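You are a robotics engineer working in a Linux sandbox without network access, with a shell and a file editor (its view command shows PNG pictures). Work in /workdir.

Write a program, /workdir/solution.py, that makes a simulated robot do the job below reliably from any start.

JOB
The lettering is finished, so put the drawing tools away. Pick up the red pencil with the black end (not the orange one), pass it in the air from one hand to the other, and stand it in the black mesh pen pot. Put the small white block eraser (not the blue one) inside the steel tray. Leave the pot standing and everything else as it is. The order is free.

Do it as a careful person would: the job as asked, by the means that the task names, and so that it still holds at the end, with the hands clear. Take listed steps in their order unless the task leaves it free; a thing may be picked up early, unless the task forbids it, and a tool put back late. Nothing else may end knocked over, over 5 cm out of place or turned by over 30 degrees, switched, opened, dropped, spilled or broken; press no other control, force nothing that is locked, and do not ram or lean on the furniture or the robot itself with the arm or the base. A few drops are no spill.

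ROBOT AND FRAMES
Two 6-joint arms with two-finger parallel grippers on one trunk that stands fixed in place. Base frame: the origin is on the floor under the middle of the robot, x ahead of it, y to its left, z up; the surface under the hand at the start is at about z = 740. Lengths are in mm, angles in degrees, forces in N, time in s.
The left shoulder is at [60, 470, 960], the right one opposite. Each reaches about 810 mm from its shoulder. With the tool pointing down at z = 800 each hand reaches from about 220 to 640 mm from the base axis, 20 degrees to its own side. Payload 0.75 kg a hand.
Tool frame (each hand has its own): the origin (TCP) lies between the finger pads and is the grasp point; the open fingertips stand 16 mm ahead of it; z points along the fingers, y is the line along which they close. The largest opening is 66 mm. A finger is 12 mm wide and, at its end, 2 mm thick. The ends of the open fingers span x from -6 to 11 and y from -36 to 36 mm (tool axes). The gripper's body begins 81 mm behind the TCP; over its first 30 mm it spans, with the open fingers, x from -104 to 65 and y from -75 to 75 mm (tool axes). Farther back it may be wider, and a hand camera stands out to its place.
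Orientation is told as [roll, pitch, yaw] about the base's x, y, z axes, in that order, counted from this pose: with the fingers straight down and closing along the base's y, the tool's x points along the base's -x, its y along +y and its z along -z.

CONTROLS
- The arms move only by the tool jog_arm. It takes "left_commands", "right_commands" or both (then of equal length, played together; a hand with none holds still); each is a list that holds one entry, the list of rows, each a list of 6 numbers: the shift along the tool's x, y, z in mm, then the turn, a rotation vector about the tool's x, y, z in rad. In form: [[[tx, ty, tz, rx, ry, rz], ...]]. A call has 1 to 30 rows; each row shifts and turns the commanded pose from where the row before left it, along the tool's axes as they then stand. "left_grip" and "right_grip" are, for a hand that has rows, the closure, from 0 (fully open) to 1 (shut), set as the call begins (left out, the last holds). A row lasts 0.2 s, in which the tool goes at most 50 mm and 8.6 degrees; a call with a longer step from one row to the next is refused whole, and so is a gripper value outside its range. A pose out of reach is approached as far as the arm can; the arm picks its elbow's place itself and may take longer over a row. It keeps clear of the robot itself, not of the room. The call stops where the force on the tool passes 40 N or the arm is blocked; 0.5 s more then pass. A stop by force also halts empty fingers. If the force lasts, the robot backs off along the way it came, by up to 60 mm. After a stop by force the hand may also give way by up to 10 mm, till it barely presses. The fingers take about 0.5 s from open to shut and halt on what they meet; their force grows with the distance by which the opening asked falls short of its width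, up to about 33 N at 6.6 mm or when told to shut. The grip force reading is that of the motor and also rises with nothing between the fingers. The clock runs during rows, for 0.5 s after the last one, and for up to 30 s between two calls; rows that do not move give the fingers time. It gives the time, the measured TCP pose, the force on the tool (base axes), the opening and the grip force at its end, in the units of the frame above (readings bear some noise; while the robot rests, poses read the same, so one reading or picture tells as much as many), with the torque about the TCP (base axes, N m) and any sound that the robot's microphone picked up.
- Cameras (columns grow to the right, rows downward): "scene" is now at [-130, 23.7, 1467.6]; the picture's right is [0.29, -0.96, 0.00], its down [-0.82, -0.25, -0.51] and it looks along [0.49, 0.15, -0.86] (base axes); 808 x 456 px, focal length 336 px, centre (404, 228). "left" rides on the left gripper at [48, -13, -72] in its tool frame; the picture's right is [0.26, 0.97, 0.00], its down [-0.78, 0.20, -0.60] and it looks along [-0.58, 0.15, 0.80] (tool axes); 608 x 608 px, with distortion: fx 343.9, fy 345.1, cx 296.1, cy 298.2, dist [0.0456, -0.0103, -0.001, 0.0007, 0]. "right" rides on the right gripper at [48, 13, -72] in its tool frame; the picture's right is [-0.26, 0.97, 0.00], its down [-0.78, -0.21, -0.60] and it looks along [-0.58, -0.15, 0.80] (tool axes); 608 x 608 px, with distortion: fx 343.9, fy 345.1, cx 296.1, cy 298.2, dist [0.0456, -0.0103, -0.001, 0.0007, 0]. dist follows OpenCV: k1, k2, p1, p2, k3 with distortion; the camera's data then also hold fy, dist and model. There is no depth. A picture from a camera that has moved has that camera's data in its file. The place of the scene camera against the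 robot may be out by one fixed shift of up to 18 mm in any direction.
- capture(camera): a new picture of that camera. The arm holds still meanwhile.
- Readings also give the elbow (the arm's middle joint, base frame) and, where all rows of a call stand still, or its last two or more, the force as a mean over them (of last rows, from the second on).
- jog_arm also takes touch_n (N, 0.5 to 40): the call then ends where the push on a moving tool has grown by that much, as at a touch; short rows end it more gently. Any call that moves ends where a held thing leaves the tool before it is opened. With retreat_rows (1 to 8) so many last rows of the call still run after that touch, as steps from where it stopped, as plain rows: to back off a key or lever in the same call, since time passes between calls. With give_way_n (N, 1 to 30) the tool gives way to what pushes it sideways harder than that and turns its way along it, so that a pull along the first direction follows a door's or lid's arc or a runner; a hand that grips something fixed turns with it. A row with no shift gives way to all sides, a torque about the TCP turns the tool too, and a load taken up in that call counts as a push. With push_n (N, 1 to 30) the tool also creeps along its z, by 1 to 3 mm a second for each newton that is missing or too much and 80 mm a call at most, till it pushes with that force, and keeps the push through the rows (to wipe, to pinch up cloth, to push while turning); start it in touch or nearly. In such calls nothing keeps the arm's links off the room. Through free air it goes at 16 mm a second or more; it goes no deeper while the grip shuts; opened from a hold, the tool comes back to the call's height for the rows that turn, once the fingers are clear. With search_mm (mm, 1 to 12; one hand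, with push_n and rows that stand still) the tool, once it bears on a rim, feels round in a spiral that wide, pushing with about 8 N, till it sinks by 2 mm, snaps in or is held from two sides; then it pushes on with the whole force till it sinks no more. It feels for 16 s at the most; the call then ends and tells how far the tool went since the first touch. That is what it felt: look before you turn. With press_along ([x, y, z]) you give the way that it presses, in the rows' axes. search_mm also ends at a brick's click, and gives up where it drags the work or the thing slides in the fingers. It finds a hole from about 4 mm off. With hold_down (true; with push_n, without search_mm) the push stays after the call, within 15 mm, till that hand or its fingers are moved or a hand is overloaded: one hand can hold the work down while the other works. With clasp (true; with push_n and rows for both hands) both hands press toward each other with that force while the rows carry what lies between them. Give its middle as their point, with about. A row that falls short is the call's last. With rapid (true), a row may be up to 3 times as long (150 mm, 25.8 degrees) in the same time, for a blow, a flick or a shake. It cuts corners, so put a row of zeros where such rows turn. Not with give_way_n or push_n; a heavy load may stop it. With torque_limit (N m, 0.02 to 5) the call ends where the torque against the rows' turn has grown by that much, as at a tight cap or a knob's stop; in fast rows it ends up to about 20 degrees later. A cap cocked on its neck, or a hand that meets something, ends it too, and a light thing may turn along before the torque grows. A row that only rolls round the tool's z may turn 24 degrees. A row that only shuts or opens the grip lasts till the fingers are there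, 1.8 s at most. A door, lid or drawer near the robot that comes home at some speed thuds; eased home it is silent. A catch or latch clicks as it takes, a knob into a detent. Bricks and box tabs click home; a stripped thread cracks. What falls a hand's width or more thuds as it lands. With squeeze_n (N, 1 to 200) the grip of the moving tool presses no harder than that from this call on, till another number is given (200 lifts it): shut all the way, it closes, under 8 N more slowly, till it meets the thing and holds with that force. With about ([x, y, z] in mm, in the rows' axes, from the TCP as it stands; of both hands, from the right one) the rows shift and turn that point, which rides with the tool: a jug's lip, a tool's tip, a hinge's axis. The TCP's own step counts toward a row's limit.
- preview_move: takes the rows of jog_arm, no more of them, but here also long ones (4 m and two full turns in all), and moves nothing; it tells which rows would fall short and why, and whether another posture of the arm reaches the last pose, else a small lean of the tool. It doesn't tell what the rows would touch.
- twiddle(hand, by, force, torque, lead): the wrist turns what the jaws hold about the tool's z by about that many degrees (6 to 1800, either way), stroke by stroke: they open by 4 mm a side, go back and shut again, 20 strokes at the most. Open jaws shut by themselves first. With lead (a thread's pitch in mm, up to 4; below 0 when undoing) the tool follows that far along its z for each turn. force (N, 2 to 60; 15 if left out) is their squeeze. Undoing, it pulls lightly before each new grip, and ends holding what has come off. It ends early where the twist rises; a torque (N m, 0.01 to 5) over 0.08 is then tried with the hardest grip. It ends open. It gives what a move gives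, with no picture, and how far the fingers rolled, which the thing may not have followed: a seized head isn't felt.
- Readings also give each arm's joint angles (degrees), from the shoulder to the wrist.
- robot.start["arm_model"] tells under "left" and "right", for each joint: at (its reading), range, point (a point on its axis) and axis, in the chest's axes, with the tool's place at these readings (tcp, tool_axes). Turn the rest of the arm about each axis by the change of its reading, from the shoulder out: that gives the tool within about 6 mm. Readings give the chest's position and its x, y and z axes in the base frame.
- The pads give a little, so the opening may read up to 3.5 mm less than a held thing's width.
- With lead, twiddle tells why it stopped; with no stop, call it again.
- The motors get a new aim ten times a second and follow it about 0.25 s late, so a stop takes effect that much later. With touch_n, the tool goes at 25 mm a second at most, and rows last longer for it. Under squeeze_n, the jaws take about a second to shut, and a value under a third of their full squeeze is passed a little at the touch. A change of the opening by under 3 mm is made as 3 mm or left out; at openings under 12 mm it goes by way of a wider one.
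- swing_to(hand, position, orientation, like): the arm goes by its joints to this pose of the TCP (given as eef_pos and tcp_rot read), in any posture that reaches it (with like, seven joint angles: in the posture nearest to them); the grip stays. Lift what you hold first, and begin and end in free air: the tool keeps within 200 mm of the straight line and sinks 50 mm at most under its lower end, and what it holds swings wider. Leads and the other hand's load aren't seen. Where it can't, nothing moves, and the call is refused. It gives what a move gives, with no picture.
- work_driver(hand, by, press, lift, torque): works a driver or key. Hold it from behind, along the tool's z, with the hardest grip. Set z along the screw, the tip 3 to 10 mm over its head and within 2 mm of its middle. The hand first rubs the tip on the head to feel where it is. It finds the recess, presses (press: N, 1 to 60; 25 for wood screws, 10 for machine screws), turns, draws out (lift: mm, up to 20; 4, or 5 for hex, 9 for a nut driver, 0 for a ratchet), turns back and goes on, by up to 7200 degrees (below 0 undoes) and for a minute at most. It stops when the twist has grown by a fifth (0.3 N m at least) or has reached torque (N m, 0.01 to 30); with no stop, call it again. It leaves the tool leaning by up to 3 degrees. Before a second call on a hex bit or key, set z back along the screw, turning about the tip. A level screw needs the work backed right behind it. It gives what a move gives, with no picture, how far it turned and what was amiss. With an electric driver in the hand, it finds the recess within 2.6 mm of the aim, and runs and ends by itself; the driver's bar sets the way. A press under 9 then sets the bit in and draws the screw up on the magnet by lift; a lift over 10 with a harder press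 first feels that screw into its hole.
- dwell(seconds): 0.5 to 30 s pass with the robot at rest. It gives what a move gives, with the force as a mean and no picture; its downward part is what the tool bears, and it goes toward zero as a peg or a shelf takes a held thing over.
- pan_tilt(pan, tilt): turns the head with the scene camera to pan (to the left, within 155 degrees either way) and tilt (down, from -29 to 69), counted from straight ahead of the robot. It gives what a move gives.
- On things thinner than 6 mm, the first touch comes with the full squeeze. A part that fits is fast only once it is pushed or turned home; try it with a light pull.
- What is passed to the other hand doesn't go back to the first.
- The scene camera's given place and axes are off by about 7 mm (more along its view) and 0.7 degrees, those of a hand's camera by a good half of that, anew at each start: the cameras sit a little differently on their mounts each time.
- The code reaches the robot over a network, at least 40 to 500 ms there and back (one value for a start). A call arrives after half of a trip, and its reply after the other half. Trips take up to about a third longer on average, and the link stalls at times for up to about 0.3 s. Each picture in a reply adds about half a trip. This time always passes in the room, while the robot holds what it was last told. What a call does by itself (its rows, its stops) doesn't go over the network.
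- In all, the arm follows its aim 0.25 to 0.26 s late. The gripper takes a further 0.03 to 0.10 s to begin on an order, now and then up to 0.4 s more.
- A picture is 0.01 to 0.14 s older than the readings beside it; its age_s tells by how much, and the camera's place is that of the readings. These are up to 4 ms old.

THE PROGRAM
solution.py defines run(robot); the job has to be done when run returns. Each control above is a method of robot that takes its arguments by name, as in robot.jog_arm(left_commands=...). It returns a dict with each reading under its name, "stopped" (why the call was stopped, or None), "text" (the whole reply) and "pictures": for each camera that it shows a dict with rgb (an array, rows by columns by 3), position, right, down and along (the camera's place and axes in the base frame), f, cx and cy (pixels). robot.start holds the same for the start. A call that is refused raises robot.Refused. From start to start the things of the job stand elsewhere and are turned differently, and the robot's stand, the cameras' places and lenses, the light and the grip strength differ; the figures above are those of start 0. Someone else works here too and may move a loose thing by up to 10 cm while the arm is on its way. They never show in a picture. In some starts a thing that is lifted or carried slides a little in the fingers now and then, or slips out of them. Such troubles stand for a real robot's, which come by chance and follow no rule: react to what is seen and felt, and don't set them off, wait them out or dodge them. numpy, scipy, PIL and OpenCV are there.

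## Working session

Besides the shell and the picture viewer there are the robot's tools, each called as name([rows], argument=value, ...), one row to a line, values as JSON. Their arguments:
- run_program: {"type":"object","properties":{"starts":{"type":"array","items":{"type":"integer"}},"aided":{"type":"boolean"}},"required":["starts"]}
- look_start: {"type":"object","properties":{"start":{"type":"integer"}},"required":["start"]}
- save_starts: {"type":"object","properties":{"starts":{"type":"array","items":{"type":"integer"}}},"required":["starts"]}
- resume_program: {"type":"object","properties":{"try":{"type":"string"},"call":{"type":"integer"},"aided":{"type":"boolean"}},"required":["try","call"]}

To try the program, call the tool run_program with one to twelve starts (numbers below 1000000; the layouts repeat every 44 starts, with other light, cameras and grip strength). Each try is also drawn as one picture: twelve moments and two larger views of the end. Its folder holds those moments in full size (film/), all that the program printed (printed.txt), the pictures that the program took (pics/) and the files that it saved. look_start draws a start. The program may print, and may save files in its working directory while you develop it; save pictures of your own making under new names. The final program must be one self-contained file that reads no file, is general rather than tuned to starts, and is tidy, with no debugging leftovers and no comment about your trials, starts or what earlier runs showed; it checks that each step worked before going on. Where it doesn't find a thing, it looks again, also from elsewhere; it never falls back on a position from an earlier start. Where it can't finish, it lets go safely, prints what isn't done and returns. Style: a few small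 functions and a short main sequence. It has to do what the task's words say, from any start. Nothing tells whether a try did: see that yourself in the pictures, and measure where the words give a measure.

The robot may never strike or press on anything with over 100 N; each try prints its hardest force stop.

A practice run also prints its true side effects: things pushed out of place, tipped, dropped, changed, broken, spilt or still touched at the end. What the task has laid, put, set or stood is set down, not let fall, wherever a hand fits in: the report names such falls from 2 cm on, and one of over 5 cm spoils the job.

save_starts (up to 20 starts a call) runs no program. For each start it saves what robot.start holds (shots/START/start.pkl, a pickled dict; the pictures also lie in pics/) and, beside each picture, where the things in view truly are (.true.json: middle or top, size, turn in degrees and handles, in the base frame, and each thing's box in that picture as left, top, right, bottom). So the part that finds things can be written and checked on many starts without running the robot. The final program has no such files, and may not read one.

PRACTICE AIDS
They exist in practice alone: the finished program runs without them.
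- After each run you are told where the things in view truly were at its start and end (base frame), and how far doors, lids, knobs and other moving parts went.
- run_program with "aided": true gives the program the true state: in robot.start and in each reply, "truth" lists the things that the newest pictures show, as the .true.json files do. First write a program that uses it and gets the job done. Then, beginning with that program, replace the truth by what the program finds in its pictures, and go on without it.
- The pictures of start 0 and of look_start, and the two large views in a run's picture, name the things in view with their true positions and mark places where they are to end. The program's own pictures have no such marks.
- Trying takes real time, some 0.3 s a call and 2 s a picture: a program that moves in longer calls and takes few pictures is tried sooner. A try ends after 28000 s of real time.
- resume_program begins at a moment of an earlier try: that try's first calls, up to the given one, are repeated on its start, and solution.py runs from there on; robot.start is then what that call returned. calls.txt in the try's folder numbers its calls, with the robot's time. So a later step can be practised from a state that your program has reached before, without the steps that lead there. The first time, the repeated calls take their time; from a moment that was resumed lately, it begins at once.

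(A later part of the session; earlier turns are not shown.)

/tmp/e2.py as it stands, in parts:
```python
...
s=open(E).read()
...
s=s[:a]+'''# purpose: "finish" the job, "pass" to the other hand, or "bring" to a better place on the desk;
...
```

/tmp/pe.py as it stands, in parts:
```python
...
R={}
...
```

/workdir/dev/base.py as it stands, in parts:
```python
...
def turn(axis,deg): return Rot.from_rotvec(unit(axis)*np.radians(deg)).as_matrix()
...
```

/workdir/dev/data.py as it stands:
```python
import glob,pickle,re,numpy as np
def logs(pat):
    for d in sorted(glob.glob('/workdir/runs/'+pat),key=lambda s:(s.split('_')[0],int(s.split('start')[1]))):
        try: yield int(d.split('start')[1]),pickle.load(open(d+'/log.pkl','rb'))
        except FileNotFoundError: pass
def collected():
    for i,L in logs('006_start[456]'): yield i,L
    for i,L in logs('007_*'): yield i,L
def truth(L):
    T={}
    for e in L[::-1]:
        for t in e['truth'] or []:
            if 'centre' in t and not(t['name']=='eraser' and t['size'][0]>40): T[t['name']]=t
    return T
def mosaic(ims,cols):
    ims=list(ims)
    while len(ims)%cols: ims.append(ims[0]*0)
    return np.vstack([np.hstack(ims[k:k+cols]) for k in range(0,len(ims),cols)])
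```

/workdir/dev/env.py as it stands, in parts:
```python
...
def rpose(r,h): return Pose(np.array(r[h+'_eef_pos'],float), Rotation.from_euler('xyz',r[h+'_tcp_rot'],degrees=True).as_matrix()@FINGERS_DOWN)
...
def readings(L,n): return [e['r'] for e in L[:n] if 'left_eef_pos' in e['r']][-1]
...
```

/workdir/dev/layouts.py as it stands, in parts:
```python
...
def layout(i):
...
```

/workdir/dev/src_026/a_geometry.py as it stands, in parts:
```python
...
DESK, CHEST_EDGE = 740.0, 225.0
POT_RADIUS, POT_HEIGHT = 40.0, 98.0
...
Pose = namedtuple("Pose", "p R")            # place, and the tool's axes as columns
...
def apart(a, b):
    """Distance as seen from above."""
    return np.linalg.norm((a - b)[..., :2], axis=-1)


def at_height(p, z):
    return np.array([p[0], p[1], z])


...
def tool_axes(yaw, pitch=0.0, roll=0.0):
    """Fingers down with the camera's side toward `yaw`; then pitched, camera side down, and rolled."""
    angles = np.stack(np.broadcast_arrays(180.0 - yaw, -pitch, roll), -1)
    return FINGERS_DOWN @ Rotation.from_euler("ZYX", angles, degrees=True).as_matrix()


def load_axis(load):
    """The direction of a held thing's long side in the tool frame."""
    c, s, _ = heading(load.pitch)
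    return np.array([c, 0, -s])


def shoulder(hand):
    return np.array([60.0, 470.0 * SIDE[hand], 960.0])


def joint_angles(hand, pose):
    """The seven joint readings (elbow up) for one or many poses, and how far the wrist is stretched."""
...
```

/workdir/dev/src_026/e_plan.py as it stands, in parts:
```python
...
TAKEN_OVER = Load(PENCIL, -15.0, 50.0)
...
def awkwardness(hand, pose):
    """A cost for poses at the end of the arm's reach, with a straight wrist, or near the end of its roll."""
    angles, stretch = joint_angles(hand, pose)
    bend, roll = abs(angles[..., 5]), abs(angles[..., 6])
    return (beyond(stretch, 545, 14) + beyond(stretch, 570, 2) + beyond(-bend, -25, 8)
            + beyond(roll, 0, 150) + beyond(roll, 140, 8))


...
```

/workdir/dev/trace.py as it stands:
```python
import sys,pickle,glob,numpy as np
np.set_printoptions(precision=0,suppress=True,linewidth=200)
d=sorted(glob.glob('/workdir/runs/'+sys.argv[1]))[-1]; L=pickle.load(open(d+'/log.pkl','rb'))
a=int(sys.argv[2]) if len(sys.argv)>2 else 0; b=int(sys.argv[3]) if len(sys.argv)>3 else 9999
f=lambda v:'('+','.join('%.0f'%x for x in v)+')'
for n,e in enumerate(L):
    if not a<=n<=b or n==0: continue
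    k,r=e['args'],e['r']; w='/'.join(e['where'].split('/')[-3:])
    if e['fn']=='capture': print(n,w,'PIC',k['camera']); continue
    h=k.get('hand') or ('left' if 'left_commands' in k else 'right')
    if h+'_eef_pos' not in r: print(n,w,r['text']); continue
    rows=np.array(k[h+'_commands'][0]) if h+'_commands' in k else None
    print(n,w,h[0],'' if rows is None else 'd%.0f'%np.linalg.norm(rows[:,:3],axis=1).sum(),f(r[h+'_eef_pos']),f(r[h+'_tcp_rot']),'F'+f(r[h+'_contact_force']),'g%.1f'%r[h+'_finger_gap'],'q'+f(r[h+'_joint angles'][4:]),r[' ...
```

```bash
cd /workdir && python3 dev/trace.py 026_start222 150 215; cat dev/pics.py; python3 dev/pics.py 026_start222 109 111 116
```

```text
150 fetch/pick_up/touch_down l d0 (344,2,757) (-0,-0,-137) F(-6,11,9) g12.0 q(0,65,-79) 
151 fetch/pick_up/touch_down l d0 (344,2,757) (-0,-0,-137) F(-6,10,9) g12.0 q(0,65,-79) 
152 fetch/pick_up/grip l d0 (344,1,757) (-0,-0,-137) F(-5,7,8) g6.7 q(0,65,-79) 
153 rise/move/jog l d189 (332,22,918) (-2,0,-137) F(-1,-0,-8) g6.7 q(0,85,-79) 
154 rise/move/jog l d131 (307,65,1043) (-2,0,-137) F(-0,0,-8) g6.7 q(0,100,-79) 
155 park/travel/swing l  (280,420,976) (0,1,-10) F(11,-3,4) g6.7 q(-0,75,2) 
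156 travel/move/jog l d154 (361,298,943) (0,-0,-29) F(-10,6,-2) g6.7 q(-0,67,1) 
157 turn_upright/travel/swing l  (538,193,1134) (-175,-88,145) F(-4,1,-4) g0.0 q(-0,-27,0) 
158 travel/move/jog l d144 (537,191,1136) (175,-88,154) F(0,1,-2) g0.0 q(-4,-28,3) stopped in row 1 (left hand): the held thing left the tool; the commanded pose is now the measured one
159 park/let_go/grip l d0 (537,191,1137) (176,-87,153) F(2,-0,2) g25.9 q(-4,-28,3) 
160 back_off/move/jog l d91 (462,235,1143) (177,-87,152) F(12,-8,-2) g25.9 q(-4,-29,4) 
161 park/park/grip l d0 (461,235,1143) (173,-88,155) F(-1,-0,-2) g66.0 q(-4,-28,4) 
162 travel/move/jog l d85 (532,202,1164) (-178,-84,148) F(-11,8,-4) g66.0 q(-0,-28,0) 
163 park/travel/swing l  (362,296,937) (0,0,-30) F(-7,5,-1) g66.0 q(-0,67,0) 
164 park/travel/swing l  (282,419,976) (0,1,-10) F(12,-4,-0) g66.0 q(-0,74,3) 
165 attempt/<lambda>/survey r  (279,-421,976) (0,1,10) F(-0,-1,-0) g66.0 q(0,75,2) 
166 <lambda>/survey/head_picture PIC scene
167 look_over/travel/swing r  (410,-208,940) (0,1,37) F(-14,-10,-3) g66.0 q(0,74,0) 
168 pencil_in_pot/look_over/look PIC right
169 rise/move/jog r d40 (409,-208,964) (0,3,37) F(-2,-2,-10) g66.0 q(0,81,0) 
170 park/travel/swing r  (281,-420,976) (-0,2,10) F(13,2,5) g66.0 q(0,75,2) 
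171 look_over/travel/swing l  (478,170,938) (0,1,-36) F(-18,13,-5) g66.0 q(-0,84,0) 
172 fetch/look_over/look PIC left
173 fetch/match_cameras/head_picture PIC scene
174 pick_up/travel/swing REFUSED it found no way there; nothing moved
175 travel/swing/roll_to l d0 (479,169,938) (0,1,-40) F(-5,4,2) g66.0 q(-0,85,-4) 
176 swing/move/jog l d270 (593,72,939) (2,-24,-42) F(-7,5,1) g66.0 q(-1,80,-4) 
177 swing/move/jog l d121 (594,71,940) (3,-24,-42) F(-4,4,4) g66.0 q(-1,80,-4) 
178 swing/move/jog l d119 (596,70,939) (3,-25,-42) F(-3,4,4) g66.0 q(-1,80,-4) 
179 swing/move/jog l d117 (597,69,938) (3,-25,-42) F(-3,3,4) g66.0 q(-1,79,-4) 
180 fetch/pick_up/grip l d0 (597,68,939) (3,-25,-42) F(-3,3,3) g37.9 q(-1,79,-4) 
181 reach/move/jog l d192 (603,64,928) (3,-27,-42) F(-3,2,5) g37.9 q(-1,77,-4) 
182 reach/move/jog l d179 (608,59,918) (3,-28,-42) F(-2,2,4) g37.9 q(-1,74,-4) 
183 reach/move/jog l d167 (613,55,910) (3,-29,-42) F(-2,1,4) g37.9 q(-1,72,-4) 
184 reach/move/jog l d157 (617,52,902) (3,-30,-42) F(-2,2,4) g37.9 q(-1,70,-4) 
185 rise/move/jog l d81 (600,63,948) (3,-28,-42) F(16,-12,-3) g37.9 q(-1,72,-4) 
186 park/park/grip l d0 (599,64,950) (3,-28,-42) F(27,-21,2) g66.0 q(-1,71,-4) 
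187 park/travel/swing l  (281,420,975) (0,1,-10) F(12,-4,2) g66.0 q(-0,74,3) 
188 attempt/<lambda>/survey r  (279,-420,975) (-0,1,10) F(5,1,-0) g66.0 q(0,75,2) 
189 <lambda>/survey/head_picture PIC scene
190 look_over/travel/swing r  (409,-208,940) (-0,1,37) F(-14,-10,-2) g66.0 q(-0,74,0) 
191 pencil_in_pot/look_over/look PIC right
192 rise/move/jog r d40 (411,-207,966) (-0,2,37) F(-4,-4,-8) g66.0 q(-0,81,0) 
193 park/travel/swing r  (280,-419,976) (-0,2,10) F(14,4,4) g66.0 q(0,75,2) 
194 look_over/travel/swing l  (478,170,938) (0,1,-36) F(-18,14,-4) g66.0 q(-0,84,0) 
195 fetch/look_over/look PIC left
196 fetch/match_cameras/head_picture PIC scene
197 pick_up/travel/swing REFUSED it found no way there; nothing moved
198 travel/swing/roll_to l d0 (478,170,938) (0,1,-40) F(-18,13,-4) g66.0 q(-0,85,-4) 
199 swing/move/jog l d271 (594,75,941) (2,-24,-42) F(-12,10,-1) g66.0 q(-0,79,-5) 
200 swing/move/jog l d122 (595,74,937) (2,-24,-42) F(1,-0,3) g66.0 q(-0,78,-5) 
201 swing/move/jog l d120 (596,72,940) (3,-25,-42) F(-8,6,2) g66.0 q(-0,79,-5) 
202 swing/move/jog l d118 (598,72,940) (3,-25,-42) F(-3,3,4) g66.0 q(-0,80,-5) 
203 fetch/pick_up/grip l d0 (598,72,940) (3,-25,-42) F(-4,4,3) g37.9 q(-0,80,-5) 
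204 reach/move/jog l d194 (605,65,926) (3,-27,-42) F(-3,3,4) g37.9 q(-0,76,-4) 
205 reach/move/jog l d177 (609,61,917) (3,-28,-42) F(-3,2,4) g37.9 q(-0,74,-4) 
206 reach/move/jog l d166 (611,58,912) (3,-28,-42) F(-2,2,4) g37.9 q(-1,73,-4) 
207 reach/move/jog l d160 (615,54,904) (3,-30,-42) F(-2,2,5) g37.9 q(-1,71,-4) 
208 rise/move/jog l d80 (600,66,952) (3,-28,-42) F(9,-8,-5) g37.9 q(-1,75,-4) 
209 park/park/grip l d0 (599,67,953) (3,-28,-43) F(-4,2,-8) g66.0 q(-1,73,-5) 
210 park/travel/swing l  (282,419,976) (0,1,-10) F(12,-4,1) g66.0 q(-0,74,3) 
211 attempt/<lambda>/survey r  (279,-420,975) (0,1,10) F(5,1,-0) g66.0 q(0,75,2) 
212 <lambda>/survey/head_picture PIC scene
213 look_over/travel/swing r  (409,-208,940) (0,1,37) F(-14,-10,-3) g66.0 q(0,74,0) 
214 pencil_in_pot/look_over/look PIC right
215 rise/move/jog r d40 (410,-207,966) (0,2,37) F(-4,-2,-8) g66.0 q(0,81,0) 
exec(open('/workdir/dev/env.py').read())
ims=[]; S=380
for a in sys.argv[1:]:
    if 'start' in a: d=sorted(glob.glob('/workdir/runs/'+a))[-1]; L=pickle.load(open(d+'/log.pkl','rb')); continue
    n=int(a); e=L[n]; c=e['args']['camera']; im=e['r']['pictures'][c]['rgb'][:,:,::-1]
    im=cv2.resize(im[60:340,280:560] if c=='scene' else im,(S,S),interpolation=cv2.INTER_AREA if c!='scene' else cv2.INTER_CUBIC)
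    ims.append(put(im,'%s %d %s'%(d.split('_')[-1],n,c)))
save(ims,min(len(ims),4))
```

View /workdir/view/a.png

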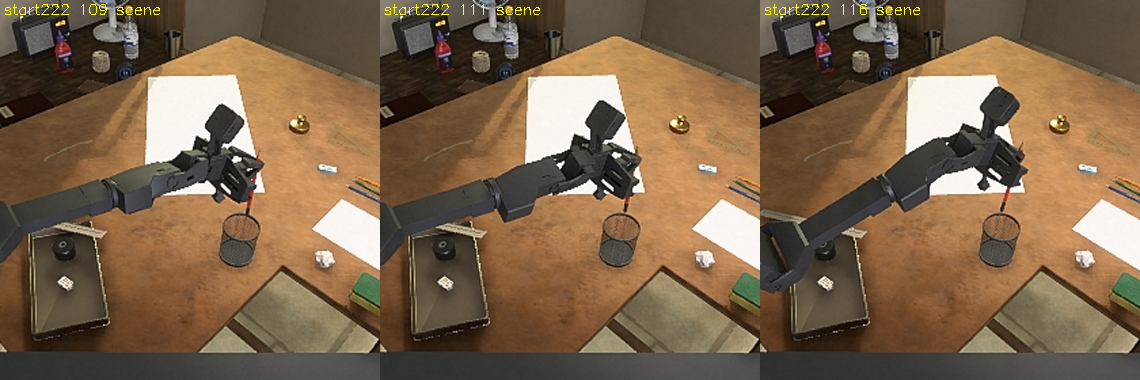

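```bash
cd /workdir && sed -n 150,162p runs/026_start222/calls.txt | cut -c1-220; cat dev/x4.py dev/hook.py; python3 - <<'E'
import pickle
L=pickle.load(open('/workdir/runs/026_start222/log.pkl','rb'))
for n in (157,158): print(L[n]['args'] if n==157 else '', L[n]['r']['text'])
E
```

```text
150 250.1 s jog_arm
151 253.8 s jog_arm
152 255.1 s jog_arm
153 257.4 s jog_arm
154 259.3 s jog_arm
155 261.7 s swing_to
156 263.4 s jog_arm
157 266.2 s swing_to
158 267.4 s jog_arm
159 268.8 s jog_arm
160 270.3 s jog_arm
161 272.0 s jog_arm
162 273.3 s jog_arm


def _run(robot):
    rig = Rig.__new__(Rig); rig.robot, rig.readings = robot, robot.start
    arm = Arm.__new__(Arm); arm.rig, arm.hand, arm.load = rig, 'left', None
    def show(t):
        r = robot.capture(camera='scene')
        print(t, arm.pose.p, np.round(rig.readings['left_tcp_rot']), [(x['name'], x['centre']) for x in r['truth'] if x['name'] in ('pen pot', 'HB pencil') and 'centre' in x])
    show('down')
    arm.let_go(); show('open')
    arm.jog(Pose(arm.pose.p + 35 * UP, arm.pose.R)); show('up')
    for k in range(3):
        arm.jog(Pose(arm.pose.p - 30 * arm.pose.R[:, 2] + 5 * UP, arm.pose.R)); show('back')


# ---- dev hook
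import pickle, traceback, sys as _sys
np.set_printoptions(precision=1, suppress=True, linewidth=170)
_run = run
class _Proxy:
    def __init__(s, robot):
        s._r, s.log, s.start, s.Refused, s.last = robot, [], robot.start, robot.Refused, robot.start
        s.log.append(dict(fn='start', where='', args={}, r={k: v for k, v in robot.start.items() if k != 'text'}))
    def __getattr__(s, name):
        f = getattr(s._r, name)
        def g(**k):
            where = '/'.join(x.name for x in traceback.extract_stack()[:-1] if x.filename == __file__ and x.name not in ('run', 'call', 'play', 'capture', '<module>'))
            try: r = f(**k)
            except s.Refused as e:
                s.log.append(dict(fn=name, where=where, args=k, r={'text': 'REFUSED %s' % e})); raise
            s.log.append(dict(fn=name, where=where, args=k, r=dict(r)))
            return r
        return g
def run(robot):
    p = _Proxy(robot)
    try: _run(p)
    except Exception: traceback.print_exc(file=_sys.stdout)
    pickle.dump(p.log, open('log.pkl', 'wb'))
{'hand': 'left', 'position': [535.3960554824189, 195.5299593955392, 1157.4050018267073], 'orientation': [np.float64(179.99999999999997), np.float64(-84.99999999999999), 150.00000000000003], 'like': [29.999999999999996, 2.642841781595312, -0.0, 110.28825163285951, 2.7160471430140733e-14, -27.93109341445482, -2.6906751217698966e-14]} time: 266.2
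left_eef_pos: [538.0, 193.0, 1134.4]
left_tcp_rot: [-174.8, -87.9, 144.6]
left_contact_force: [-4.0, 1.1, -4.3]
left_torque: [0.1, 0.36, 0.01]
left_finger_gap: 0.0
left_grip_force: 34.8
left_joint angles: [30.0, 4.2, 0.0, 111.0, -0.4, -27.3, 0.5]
left_elbow: [130.0, 428.9, 1254.8]
right_eef_pos: [278.8, -420.7, 975.7]
right_tcp_rot: [0.0, 1.0, 10.1]
right_contact_force: [3.2, 1.8, -0.7]
right_torque: [-0.04, 0.05, 0.05]
right_finger_gap: 66.0
right_grip_force: 0.1
right_joint angles: [12.7, -22.5, 0.0, 128.9, 0.1, 74.7, 2.5]
right_elbow: [1.9, -482.8, 1259.9]
chest position: [0.2, 0.2, 960.1]
chest axes: [[1.0, 0.0, 0.0], [0.0, 1.0, 0.0], [0.0, 0.0, 1.0]]
head pan, tilt: [-0.1, 48.0]
stops so far: 1, the hardest at 40 N
 time: 267.4
left_eef_pos: [536.9, 191.3, 1135.7]
left_tcp_rot: [175.1, -87.6, 153.5]
left_contact_force: [0.3, 1.3, -2.5]
left_torque: [-0.16, -0.33, -0.04]
left_finger_gap: 0.0
left_grip_force: 25.6
left_joint angles: [29.7, 4.2, 0.0, 111.0, -3.6, -27.6, 3.0]
left_elbow: [131.2, 430.0, 1255.1]
right_eef_pos: [278.8, -420.8, 975.7]
right_tcp_rot: [0.0, 1.0, 10.1]
right_contact_force: [-0.6, -0.8, -1.5]
right_torque: [0.18, -0.28, -0.03]
right_finger_gap: 66.0
right_grip_force: 0.1
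right_joint angles: [12.7, -22.5, 0.0, 128.9, 0.0, 74.7, 2.5]
right_elbow: [1.9, -482.8, 1259.9]
left joints allow a turn about the tool's z of: [180.0, -170.0]
chest position: [0.2, 0.2, 960.1]
chest axes: [[1.0, 0.0, 0.0], [0.0, 1.0, 0.0], [0.0, 0.0, 1.0]]
head pan, tilt: [-0.1, 48.0]
heard: thud
stops so far: 1, the hardest at 40 N
stopped in row 1 (left hand): the held thing left the tool; the commanded pose is now the measured one
```

```bash
cd /workdir && cat runs/026_start248/printed.txt runs/026_start250/printed.txt; python3 dev/trace.py 026_start248 | grep -n -B8 -A3 "left the tool" | cut -c1-170; python3 dev/trace.py 026_start250 | cut -c1-130 | sed -n 30,75p
```

```text
Setback: the right arm was stopped in row 9 (right hand): the held thing left the tool; the commanded pose is now the measured one
Setback: the pencil is not in the right hand
77-77 fetch/pick_up/touch_down r d0 (516,-194,756) (0,0,46) F(-8,-6,10) g33.9 q(0,61,-15) 
78-78 fetch/pick_up/grip r d0 (515,-192,756) (0,0,46) F(-6,-3,8) g11.5 q(0,61,-15) 
79-79 fetch/pick_up/touch_down r d0 (515,-192,756) (0,0,46) F(-2,0,9) g11.5 q(0,61,-15) 
80-80 fetch/pick_up/touch_down r d0 (515,-192,756) (0,0,46) F(-3,-1,10) g11.5 q(0,61,-15) 
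81-81 fetch/pick_up/grip r d0 (516,-191,756) (0,-0,46) F(0,2,9) g7.0 q(0,61,-15) 
82-82 rise/move/jog r d189 (510,-196,916) (0,2,46) F(-1,-1,-9) g6.6 q(-0,85,-15) 
83-83 rise/move/jog r d67 (491,-207,982) (0,2,46) F(-2,-0,-9) g6.6 q(-0,92,-15) 
84-84 hand_over/travel/swing r  (469,-100,970) (1,-29,90) F(8,6,5) g6.6 q(26,67,-64) 
85:85 reach/move/jog r d105 (495,-19,956) (3,-72,88) F(18,11,-7) g0.0 q(86,56,-109) stopped in row 9 (right hand): the held thing left the tool; the commanded pose is now
86-86 park/let_go/grip r d0 (494,-20,956) (2,-72,88) F(21,12,-6) g25.9 q(85,55,-109) 
87-87 back_off/move/jog r d96 (496,-106,1003) (2,-72,88) F(18,8,-4) g25.9 q(82,63,-110) 
88-88 park/park/grip r d0 (495,-108,1002) (2,-72,87) F(13,7,-6) g66.1 q(82,63,-109) 
30 park/travel/swing r  (281,-419,976) (-0,1,10) F(11,4,4) g65.5 q(-0,75,3) 
31 attempt/<lambda>/survey r  (280,-420,976) (-0,1,10) F(10,4,3) g65.5 q(-0,75,3) 
32 <lambda>/survey/head_picture PIC scene
33 look_over/travel/swing l  (301,29,938) (0,1,-61) F(-10,20,-5) g65.9 q(0,82,0) 
34 fetch/look_over/look PIC left
35 fetch/match_cameras/head_picture PIC scene
36 pick_up/travel/swing l  (359,-39,935) (6,-18,-53) F(-11,22,-3) g65.9 q(-9,67,13) 
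37 fetch/pick_up/grip l d0 (361,-41,936) (6,-19,-53) F(-7,14,-1) g58.1 q(-10,67,13) 
38 reach/move/jog l d117 (368,-58,826) (6,-20,-53) F(0,-0,5) g58.1 q(-12,52,17) 
39 pick_up/steer/look PIC left
40 reach/move/jog l d43 (367,-60,781) (6,-20,-53) F(0,-1,6) g58.1 q(-12,47,18) 
41 pick_up/steer/look PIC left
42 reach/move/jog l d2 (367,-58,777) (6,-20,-53) F(-6,14,4) g58.1 q(-13,47,18) 
43 fetch/pick_up/touch_down l d0 (367,-58,759) (6,-20,-54) F(-8,14,8) g57.7 q(-13,45,18) 
44 fetch/pick_up/touch_down l d0 (368,-59,759) (6,-20,-54) F(-7,15,8) g57.7 q(-13,45,18) 
45 fetch/pick_up/grip l d0 (366,-60,758) (6,-20,-54) F(-2,4,8) g35.9 q(-13,45,18) 
46 fetch/pick_up/touch_down l d0 (366,-61,758) (6,-20,-54) F(-1,0,10) g35.5 q(-13,45,18) 
47 fetch/pick_up/touch_down l d0 (366,-61,758) (6,-20,-54) F(-1,2,10) g35.5 q(-13,45,18) 
48 fetch/pick_up/grip l d0 (367,-61,758) (6,-20,-54) F(-5,8,8) g29.6 q(-13,45,18) 
49 rise/move/jog l d187 (360,-43,912) (7,-17,-53) F(-1,2,-8) g29.6 q(-10,66,13) 
50 lay_in_tray/travel/swing l  (349,321,936) (0,1,-27) F(12,-8,-1) g29.6 q(-0,67,0) 
51 put_eraser_away/lay_in_tray/head_picture PIC scene
52 reach/move/jog l d146 (350,320,801) (-0,-1,-27) F(4,-3,5) g29.6 q(0,37,-0) 
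53 lay_in_tray/set_down/touch_down l d0 (350,320,780) (-0,-1,-27) F(3,-2,6) g29.6 q(0,34,-1) 
54 lay_in_tray/set_down/touch_down l d0 (351,320,768) (-0,-1,-27) F(4,-2,7) g29.6 q(0,31,-1) 
55 lay_in_tray/set_down/touch_down l d0 (351,320,768) (-0,-2,-27) F(3,-3,10) g29.6 q(0,31,-1) 
56 set_down/let_go/grip l d0 (351,320,768) (-0,-2,-27) F(2,-1,-0) g41.3 q(0,31,-1) 
57 rise/move/jog l d212 (347,321,964) (-0,1,-27) F(-0,2,-9) g41.3 q(0,72,-0) 
58 park/park/grip l d0 (347,321,965) (-0,1,-27) F(5,-2,3) g65.5 q(0,72,-0) 
59 park/travel/swing l  (282,418,976) (0,1,-10) F(12,-3,2) g65.5 q(-0,75,3) 
60 attempt/<lambda>/survey r  (279,-420,976) (-0,1,10) F(2,0,-1) g65.5 q(-0,75,3) 
61 <lambda>/survey/head_picture PIC scene
62 attempt/<lambda>/survey r  (279,-420,976) (-0,1,10) F(1,0,-1) g65.5 q(-0,75,3) 
63 <lambda>/survey/head_picture PIC scene
64 look_over/travel/swing r  (439,-153,938) (0,1,40) F(-16,-14,-4) g65.5 q(0,81,0) 
65 fetch/look_over/look PIC right
66 fetch/match_cameras/head_picture PIC scene
67 pick_up/travel/swing r  (524,-69,934) (5,-27,-10) F(-18,-20,-3) g65.5 q(-22,67,62) 
68 fetch/pick_up/grip r d0 (526,-67,936) (5,-27,-10) F(-17,-22,-4) g40.6 q(-22,67,62) 
69 reach/move/jog r d124 (542,-48,812) (5,-27,-11) F(-18,-21,3) g40.6 q(-24,56,67) 
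70 pick_up/steer/look PIC right
71 reach/move/jog r d30 (543,-47,789) (7,-29,-11) F(4,6,5) g40.6 q(-26,50,70) 
72 pick_up/steer/look PIC right
73 reach/move/jog r d13 (539,-52,779) (6,-28,-11) F(1,-1,4) g40.6 q(-27,50,71) 
74 fetch/pick_up/touch_down r d0 (538,-54,757) (5,-28,-10) F(-18,-19,8) g41.0 q(-28,49,72) 
75 fetch/pick_up/touch_down r d0 (538,-54,757) (5,-28,-10) F(-10,-9,9) g41.3 q(-28,49,72) 
```

```bash
cd /workdir && python3 dev/trace.py 026_start250 76 112 | cut -c1-130; grep -l -E "left the tool|not in the" runs/0{16,22,25,26,19,20,17,18,13,14,15}_*/printed.txt | while read f; do echo $f; grep -E "left the tool|not in the" $f | cut -c1-100; done
```

```text
76 fetch/pick_up/grip r d0 (539,-53,757) (6,-28,-10) F(-4,-5,8) g18.3 q(-28,48,72) 
77 fetch/pick_up/touch_down r d0 (539,-53,757) (6,-28,-11) F(-4,-3,10) g18.7 q(-28,48,72) 
78 fetch/pick_up/touch_down r d0 (539,-53,757) (6,-28,-11) F(-3,-3,10) g18.7 q(-28,48,72) 
79 fetch/pick_up/grip r d0 (541,-50,764) (6,-29,-11) F(-8,-6,13) g0.0 q(-28,48,72) 
80 park/let_go/grip r d0 (539,-51,757) (6,-28,-11) F(-18,-19,9) g26.1 q(-28,49,72) 
81 rise/move/jog r d226 (515,-79,945) (3,-27,-10) F(-2,-3,-9) g26.1 q(-22,68,61) 
82 park/park/grip r d0 (515,-79,946) (3,-27,-10) F(2,2,-7) g65.9 q(-22,68,61) 
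83 park/travel/swing r  (282,-419,976) (-0,1,10) F(12,4,2) g65.9 q(-0,74,3) 
84 attempt/<lambda>/survey r  (282,-420,976) (-0,1,10) F(9,3,1) g65.9 q(-0,74,3) 
85 <lambda>/survey/head_picture PIC scene
86 look_over/travel/swing l  (397,106,938) (-0,1,-47) F(-15,17,-4) g65.5 q(0,82,0) 
87 fetch/look_over/look PIC left
88 fetch/match_cameras/head_picture PIC scene
89 pick_up/travel/swing l  (514,-17,933) (-6,-34,-35) F(-18,21,-2) g65.5 q(-2,50,11) 
90 fetch/pick_up/grip l d0 (517,-19,935) (-6,-35,-35) F(8,-9,5) g36.7 q(-2,49,12) 
91 reach/move/jog l d135 (529,-30,801) (-6,-35,-35) F(-18,21,5) g36.7 q(-3,35,13) 
92 pick_up/steer/look PIC left
93 reach/move/jog l d20 (531,-36,782) (-6,-36,-35) F(-19,21,5) g36.7 q(-3,33,12) 
94 pick_up/steer/look PIC left
95 reach/move/jog l d4 (531,-39,783) (-6,-37,-35) F(1,-2,4) g36.7 q(-3,32,13) 
96 reach/move/jog l d6 (529,-38,778) (-6,-36,-34) F(5,-5,5) g36.7 q(-3,32,13) 
97 fetch/pick_up/touch_down l d0 (528,-37,757) (-6,-36,-34) F(-12,14,10) g36.7 q(-3,30,13) 
98 fetch/pick_up/touch_down l d0 (529,-37,757) (-6,-36,-34) F(-15,17,9) g36.7 q(-3,30,13) 
99 fetch/pick_up/grip l d0 (531,-34,756) (-6,-36,-34) F(-17,21,10) g14.8 q(-3,30,13) 
100 fetch/pick_up/touch_down l d0 (531,-35,756) (-6,-36,-34) F(-9,13,10) g14.8 q(-3,30,13) 
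101 fetch/pick_up/touch_down l d0 (532,-35,756) (-6,-36,-34) F(-13,17,10) g14.8 q(-3,30,13) 
102 fetch/pick_up/grip l d0 (532,-35,756) (-6,-37,-34) F(-11,14,10) g6.6 q(-4,30,14) 
103 rise/move/jog l d190 (515,-21,906) (-5,-33,-35) F(-3,2,-8) g6.6 q(-2,48,12) 
104 rise/move/jog l d77 (502,-6,986) (-6,-34,-35) F(12,-12,-2) g6.6 q(-2,55,12) 
105 hand_over/travel/swing l  (471,99,955) (-2,-28,-89) F(20,-13,-0) g6.6 q(26,66,-64) 
106 reach/move/jog l d104 (496,3,982) (174,-79,96) F(-17,11,6) g6.6 q(118,71,-133) 
107 reach/move/jog l d17 (501,-2,966) (179,-79,91) F(-17,10,5) g6.6 q(118,71,-132) 
108 travel/move/jog r d155 (361,-299,941) (-0,0,30) F(-10,-7,-1) g65.9 q(-0,67,0) 
109 take_top/travel/swing r  (536,-196,1151) (178,-86,-148) F(-3,-3,4) g65.9 q(-0,-27,0) 
110 travel/move/jog r d119 (500,-183,1036) (-179,-80,-91) F(-16,-2,3) g65.9 q(-74,-87,51) 
111 take_top/locate_top/jog r d61 (534,-149,1000) (-180,-80,-90) F(-18,-6,4) g65.9 q(-73,-85,52) 
112 take_top/locate_top/jog r d12 (527,-145,990) (175,-80,-85) F(14,2,-6) g65.9 q(-73,-85,51) 
runs/025_start180/printed.txt
Setback: the pencil is not in the right hand
runs/026_start222/printed.txt
Setback: the left arm was stopped in row 1 (left hand): the held thing left the tool; the commanded 
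runs/026_start248/printed.txt
Setback: the right arm was stopped in row 9 (right hand): the held thing left the tool; the commande
runs/026_start250/printed.txt
Setback: the pencil is not in the right hand
runs/019_start107/printed.txt
Setback: the eraser is not in the left hand
runs/019_start89/printed.txt
Setback: the eraser is not in the left hand
Setback: the pencil is not in the right hand
Setback: the pencil is not in the right hand
runs/019_start93/printed.txt
Setback: the eraser is not in the left hand
Setback: the right arm was stopped in row 4 (right hand): the held thing left the tool; the commande
Setback: the right arm was stopped in row 4 (right hand): the held thing left the tool; the commande
Setback: the right arm was stopped in row 3 (right hand): the held thing left the tool; the commande
runs/019_start94/printed.txt
Setback: the eraser is not in the left hand
runs/020_start92/printed.txt
Setback: the pencil is not in the left hand
Setback: the pencil is not in the left hand
Setback: the pencil is not in the left hand
Setback: the pencil is not in the left hand
Setback: the pencil is not in the left hand
Setback: the pencil is not in the left hand
Setback: the pencil is not in the left hand
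Setback: the pencil is not in the left hand
runs/017_start1000/printed.txt
Setback: the eraser is not in the left hand
Setback: the right arm was stopped in row 1 (right hand): the held thing left the tool; the commande
Setback: the pencil is not in the right hand
Setback: the pencil is not in the right hand
Setback: the pencil is not in the right hand
Setback: the pencil is not in the left hand
Setback: the pencil is not in the left hand
Setback: the pencil is not in the left hand
runs/017_start1001/printed.txt
Setback: the eraser is not in the left hand
Setback: the pencil is not in the right hand
runs/017_start1002/printed.txt
Setback: the right arm was stopped in row 7 (right hand): the held thing left the tool; the commande
Setback: the eraser is not in the left hand
Setback: the eraser is not in the right hand
Setback: the eraser is not in the right hand
Setback: the pencil is not in the right hand
runs/017_start1003/printed.txt
Setback: the eraser is not in the left hand
Setback: the pencil is not in the right hand
```

```bash
cd /workdir && cat dev/env.py | head -30; cat dev/layouts.py | head -30; python3 dev/layouts.py 2>/dev/null | head -50
```

```text
import sys,glob,pickle; sys.path.insert(0,'/workdir/dev')
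exec(''.join(open(f).read() for f in sorted(glob.glob('/workdir/src/*.py'))))
from data import *
from layouts import layout
np.set_printoptions(precision=1,suppress=True,linewidth=170)
def rpose(r,h): return Pose(np.array(r[h+'_eef_pos'],float), Rotation.from_euler('xyz',r[h+'_tcp_rot'],degrees=True).as_matrix()@FINGERS_DOWN)
def show(v,k=1):
    a=v.rgb if hasattr(v,'rgb') else v
    if a.ndim==2: a=np.dstack([a]*3)
    a=np.clip(a,0,255).astype(np.uint8)[::-1,::-1,::-1].copy()
    return cv2.resize(a,None,fx=k,fy=k,interpolation=cv2.INTER_CUBIC) if k!=1 else a
def at(v,p,k=1):
    d=np.asarray(p,float)-v.points[0,0]; n,m=v.points.shape[:2]
    return (int(round((m-1-d@v.v/v.step+.5)*k-.5)),int(round((n-1-d@v.u/v.step+.5)*k-.5)))
def put(im,t): cv2.putText(im,str(t),(3,14),0,.5,(0,255,255),1); return im
def save(ims,cols,n='a'): cv2.imwrite(f'/workdir/view/{n}.png',mosaic(ims,cols))
def readings(L,n): return [e['r'] for e in L[:n] if 'left_eef_pos' in e['r']][-1]
def handpic(L,n):
    h=L[n]['args']['camera']; r=readings(L,n); t=rpose(r,h); s=L[0]['r']
    o=camera_offset(s['pictures'][h],rpose(s,h),s[h+'_finger_gap'])
    return Picture(L[n]['r']['pictures'][h],t.p+t.R@o),t,r[h+'_finger_gap']
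def headpic(L,n):
    p=Picture(L[n]['r']['pictures']['scene']); p.hide(np.array(list(product((0, 225), (-600, 600), [DESK]))), 1); return p
import json,pickle
def layout(i):
    T={}
    for c in ['scene','left','right']:
        for t in json.load(open(f'/workdir/shots/{i}/pics/000_{c}.true.json'))['things']:
            if 'centre' in t:
                n=t['name']
                if n=='eraser' and t['size'][0]>40: n='blue'
                if n=='paper ball' and t['centre'][2]<756: n='ball2'
                T[n]=t
    return T
```

```bash
cd /workdir && cat > dev/hover.py <<'E'
exec(open('/workdir/dev/env.py').read())
if len(sys.argv)<2:
  for i in range(32):
    T=layout(i); g=lambda n:[t for k,t in T.items() if k==n]
    pot=np.array(T['pen pot']['centre']); pe=T.get('HB pencil',{})
    print(i,pot[:2],'dL %.0f dR %.0f'%(apart(pot,shoulder('left')),apart(pot,shoulder('right'))),np.array(pe.get('centre',[0,0])[:2]),pe.get('turn'))
for a in sys.argv[1:]:
  for d in sorted(glob.glob('/workdir/runs/'+a)):
    L=pickle.load(open(d+'/log.pkl','rb')); out=[]
    for n,e in enumerate(L):
        if e['fn']=='capture' and e['where'].endswith('aim_at_pot/head_picture'):
            r=readings(L,n); h='left' if 'left_commands' in L[n-1]['args'] else 'right'
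            t=rpose(r,h); q,s=joint_angles(h,t)
            out.append('%s p%.0f s%.0f b%.0f'%(h[0],np.degrees(np.arccos(-t.R[2,2])),s,r[h+'_joint angles'][5]))
    print(d[-8:],int(d.split('start')[1])%44,t.p[:2].round(),'|'.join(out))
E
python3 dev/hover.py; python3 dev/hover.py '025_*' '026_*'
```

```text
0 [410.  17.] dL 572 dR 600 [ 552. -110.] None
1 [ 460. -147.] dL 735 dR 514 [ 619. -277.] None
2 [ 470. -166.] dL 757 dR 510 [ 503. -291.] None
3 [398. -80.] dL 646 dR 516 [ 494. -260.] None
4 [361. -57.] dL 607 dR 511 [561. -96.] None
5 [305. -51.] dL 576 dR 485 [ 630. -225.] None
6 [409. -43.] dL 620 dR 551 [ 578. -168.] None
7 [325.  -5.] dL 544 dR 535 [ 534. -218.] None
8 [345. -65.] dL 606 dR 495 [ 589. -197.] None
9 [ 430. -140.] dL 713 dR 496 [ 595. -209.] None
10 [322. -62.] dL 593 dR 485 [ 612. -245.] None
11 [277. -66.] dL 578 dR 459 [ 541. -207.] None
12 [302. -29.] dL 555 dR 503 [ 562. -211.] None
13 [404. -73.] dL 643 dR 525 [ 617. -149.] None
14 [376. -86.] dL 640 dR 497 [ 563. -213.] None
15 [334. -69.] dL 605 dR 486 [ 515. -264.] None
16 [383. -91.] dL 647 dR 498 [ 566. -226.] None
17 [ 449. -105.] dL 694 dR 533 [ 602. -225.] None
18 [431. -66.] dL 652 dR 549 [ 535. -240.] None
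19 [447. -71.] dL 665 dR 556 [ 623. -126.] None
20 [364. -63.] dL 614 dR 508 [ 509. -221.] None
21 [364. -11.] dL 569 dR 551 [ 609. -110.] None
22 [ 386. -113.] dL 668 dR 483 [ 572. -203.] None
23 [305. -20.] dL 548 dR 512 [ 522. -215.] None
24 [352. -37.] dL 585 dR 522 [ 447. -228.] None
25 [ 413. -191.] dL 749 dR 450 [ 491. -270.] None
26 [397. -82.] dL 647 dR 514 [ 536. -128.] None
27 [ 355. -137.] dL 675 dR 445 [ 602. -100.] None
28 [286. -23.] dL 542 dR 501 [ 527. -180.] None
29 [298. -78.] dL 597 dR 459 [ 620. -196.] None
30 [429.  83.] dL 535 dR 665 [565. -59.] None
31 [366. -41.] dL 596 dR 527 [ 564. -223.] None
start176 0 [405.  12.] l p75 s443 b-43|l p73 s441 b-43
start177 1 [ 456. -166.] l p75 s557 b-24|l p69 s570 b-16|l p69 s579 b-18
start179 3 [412. -74.] l p75 s491 b29|l p76 s487 b32
start180 4 [358. -71.] l p75 s459 b-30|l p76 s452 b-29
start185 9 [ 418. -129.] l p75 s545 b-28|l p78 s530 b-28
start189 13 [402. -76.] l p75 s484 b-32|l p84 s475 b-36
start192 16 [ 380. -104.] l p75 s492 b-28|l p81 s477 b-26
start194 18 [438. -58.] l p75 s483 b33|l p75 s506 b40
start195 19 [425. -65.] l p75 s514 b-34|l p77 s488 b-34
start201 25 [ 379. -192.] l p75 s565 b-18|l p72 s567 b-23
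start203 27 [ 373. -131.] l p75 s517 b-26|l p68 s529 b-30
start208 32 [ 440. -133.] l p75 s557 b-24|l p75 s543 b-22
start222 2 [ 483. -174.] l p74 s573 b8|l p74 s576 b10|l p66 s605 b36
start223 3 [409. -73.] l p75 s497 b29|l p77 s483 b33
start236 16 [ 380. -103.] l p75 s496 b-28|l p80 s477 b-26
start238 18 [440. -62.] l p75 s478 b32|l p73 s494 b27
start241 21 [357. -12.] l p75 s424 b-33|l p75 s408 b-34
start246 26 [396. -75.] l p75 s490 b-29|l p77 s468 b-26
start248 28 [295. -20.] r p75 s323 b-33|r p81 s347 b-45
start249 29 [314. -58.] l p75 s433 b-27|l p75 s419 b-26
start250 30 [433.  75.] r p75 s512 b-31|r p74 s513 b-38
start251 31 [365. -49.] l p75 s452 b30|l p76 s438 b31
start254 34 [395. -83.] l p75 s485 b-28|l p79 s473 b-27
start255 35 [376. -72.] l p75 s464 b-26|l p77 s456 b-26
```

```bash
cd /workdir && cat > /tmp/t.py <<'E'
exec(open('/workdir/dev/env.py').read())
for lp in (-5,-15,-25):
  for pitch in range(55,101,5):
    load=TAKEN_OVER._replace(pitch=lp); turn=np.arange(0,41,5)
    R=tool_axes(90.+turn,pitch); foot=(load.lead+86)*load_axis(load)
    P=Pose(at_height([483,-174],DESK+POT_HEIGHT+45)-R@foot,R); q,s=joint_angles('left',P); k=np.argmin(awkwardness('left',P)+(turn/60)**2)
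    print(lp,pitch,'lean',pitch-90-lp,'turn',turn[k],'stretch %.0f'%s[k],q[k][4:].round(),awkwardness('left',P)[k].round(1))
E
python3 /tmp/t.py
```

```text
-5 55 lean -30 turn 35 stretch 693 [-2. 48.  3.] 3868.9
-5 60 lean -25 turn 35 stretch 671 [-3. 43.  3.] 2640.7
-5 65 lean -20 turn 35 stretch 650 [-3. 37.  3.] 1668.7
-5 70 lean -15 turn 35 stretch 630 [-4. 31.  4.] 942.3
-5 75 lean -10 turn 35 stretch 611 [-5. 25.  5.] 443.4
-5 80 lean -5 turn 35 stretch 593 [-17.   7.  17.] 150.6
-5 85 lean 0 turn 35 stretch 577 [ 23.  -6. -23.] 22.3
-5 90 lean 5 turn 25 stretch 565 [-37. -19.  36.] 2.6
-5 95 lean 10 turn 30 stretch 550 [-10. -26.  10.] 0.1
-5 100 lean 15 turn 20 stretch 548 [-31. -38.  29.] 0.1
-15 55 lean -20 turn 35 stretch 674 [-2. 49.  3.] 2793.2
-15 60 lean -15 turn 35 stretch 651 [-3. 44.  3.] 1711.9
-15 65 lean -10 turn 35 stretch 629 [-3. 38.  3.] 915.0
-15 70 lean -5 turn 35 stretch 608 [-4. 32.  4.] 384.3
-15 75 lean 0 turn 35 stretch 588 [-11.  12.  11.] 95.2
-15 80 lean 5 turn 40 stretch 572 [ 90.  -9. -88.] 8.5
-15 85 lean 10 turn 20 stretch 561 [-64. -21.  61.] 1.8
-15 90 lean 15 turn 20 stretch 547 [-45. -27.  42.] 0.1
-15 95 lean 20 turn 15 stretch 544 [-46. -38.  42.] 0.1
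-15 100 lean 25 turn 15 stretch 535 [-39. -45.  35.] 0.1
-25 55 lean -10 turn 35 stretch 654 [-2. 50.  3.] 1803.2
-25 60 lean -5 turn 35 stretch 630 [-3. 45.  3.] 928.4
-25 65 lean 0 turn 35 stretch 607 [-3. 39.  3.] 358.0
-25 70 lean 5 turn 35 stretch 585 [-7. 17.  8.] 65.4
-25 75 lean 10 turn 25 stretch 568 [ 63.  12. -66.] 5.3
-25 80 lean 15 turn 20 stretch 555 [-78. -19.  74.] 1.3
-25 85 lean 20 turn 20 stretch 539 [-54. -24.  49.] 0.1
-25 90 lean 25 turn 15 stretch 534 [-52. -35.  46.] 0.1
-25 95 lean 30 turn 10 stretch 536 [-53. -45.  46.] 0.1
-25 100 lean 35 turn 10 stretch 529 [-46. -52.  40.] 0.1
```

```bash
cd /workdir && python3 dev/trace.py 025_start176 | grep -B12 -A8 "aim_at_pot" | cut -c1-130 | head -40;  python3 - <<'E'
import pickle
L=pickle.load(open('/workdir/runs/026_start222/log.pkl','rb'))
for j in L[0]['r']['arm_model']['left']['joints'] if isinstance(L[0]['r']['arm_model']['left'],dict) and 'joints' in L[0]['r']['arm_model']['left'] else [L[0]['r']['arm_model']['left']]: print(j)
E
```

```text
110 reach/move/jog l d8 (519,27,1029) (-172,-86,82) F(-1,-1,1) g30.0 q(-73,-66,61) 
111 reach/move/jog l d7 (518,28,1025) (-166,-86,77) F(16,-10,-4) g30.0 q(-73,-67,61) 
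112 reach/move/jog l d11 (518,31,1025) (-167,-86,77) F(0,-1,-8) g30.0 q(-74,-67,61) 
113 reach/move/jog l d11 (518,31,1035) (180,-86,90) F(1,0,-7) g30.0 q(-74,-67,61) 
114 hand_over/take_top/grip l d0 (518,30,1037) (-179,-85,88) F(5,-3,-1) g3.9 q(-74,-67,61) 
115 hand_over/let_go/grip r d0 (502,2,966) (-175,-85,-95) F(-7,-4,3) g32.1 q(113,67,-129) 
116 back_off/move/jog r d90 (504,-84,956) (164,-85,-74) F(18,9,-9) g32.1 q(108,76,-132) 
117 hand_over/move/jog r d151 (420,-213,955) (-1,-31,90) F(13,5,-3) g32.1 q(33,58,-82) 
118 rise/move/jog r d25 (416,-215,974) (0,-30,90) F(-2,-1,-10) g32.1 q(32,61,-80) 
119 hand_over/park/grip r d0 (416,-214,975) (0,-30,90) F(0,-1,-9) g66.0 q(31,61,-79) 
120 park/travel/swing r  (281,-418,976) (0,1,10) F(12,4,1) g66.0 q(0,74,2) 
121 reach/move/jog l d120 (405,0,1023) (3,-75,-88) F(13,-9,-5) g3.9 q(-81,-43,63) 
122 stand_in_pot/aim_at_pot/head_picture PIC scene
123 reach/move/jog l d11 (402,8,1019) (0,-72,-86) F(13,-12,-6) g3.9 q(-86,-43,67) 
124 reach/move/jog l d4 (405,12,1019) (0,-73,-85) F(5,-6,-3) g3.9 q(-86,-43,67) 
125 stand_in_pot/aim_at_pot/head_picture PIC scene
126 put_pencil_away/stand_in_pot/touch_down l d0 (406,12,992) (5,-74,-90) F(1,-2,5) g3.9 q(-78,-44,57) 
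127 put_pencil_away/stand_in_pot/touch_down l d0 (406,12,945) (5,-74,-90) F(2,-1,5) g3.9 q(-72,-46,47) 
128 put_pencil_away/stand_in_pot/touch_down l d0 (407,12,899) (5,-74,-90) F(2,-1,5) g3.9 q(-66,-48,39) 
129 put_pencil_away/stand_in_pot/touch_down l d0 (406,12,874) (4,-74,-88) F(-4,4,8) g3.9 q(-63,-50,35) 
130 put_pencil_away/stand_in_pot/touch_down l d0 (406,12,874) (4,-74,-89) F(-5,4,9) g3.9 q(-63,-50,35) 
131 put_pencil_away/stand_in_pot/head_picture PIC scene
132 stand_in_pot/let_go/grip l d0 (405,12,869) (3,-74,-87) F(-2,2,5) g29.7 q(-63,-50,35) 
133 put_pencil_away/stand_in_pot/jog l d45 (404,13,894) (-2,-73,-83) F(9,-7,-8) g29.7 q(-67,-48,41) 
{'at': [54.93, 30.96, 0.0, 58.39, -0.05, 91.43, 54.91], 'range': [[-175.0, 175.0], [-104.0, 70.0], [0.0, 0.0], [2.0, 178.0], [-175.0, 175.0], [-105.0, 126.0], [-175.0, 175.0]], 'point': [[60.0, 470.0, -48.0], [60.0, 470.0, 0.0], [60.0, 470.0, 0.0], [178.0, 301.9, 226.6], [292.9, 138.2, 228.9], [350.4, 56.4, 230.0], [349.6, 57.6, 125.3]], 'axis': [[0.0, 0.0, -1.0], [0.8185, 0.5746, 0.0], [0.0, 0.0, 0.0], [0.8185, 0.5746, 0.0], [-0.5745, 0.8184, -0.0113], [0.8185, 0.5746, 0.0009], [0.0071, -0.0117, 0.9999]], 'slides': [False, False, False, False, False, False, False], 'tcp': [349.0, 58.7, 30.3], 'tool_axes': [[-1.0, -0.0004, 0.0063], [-0.0004, 0.9999, 0.0117], [-0.0063, 0.0117, -0.9999]]}
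```

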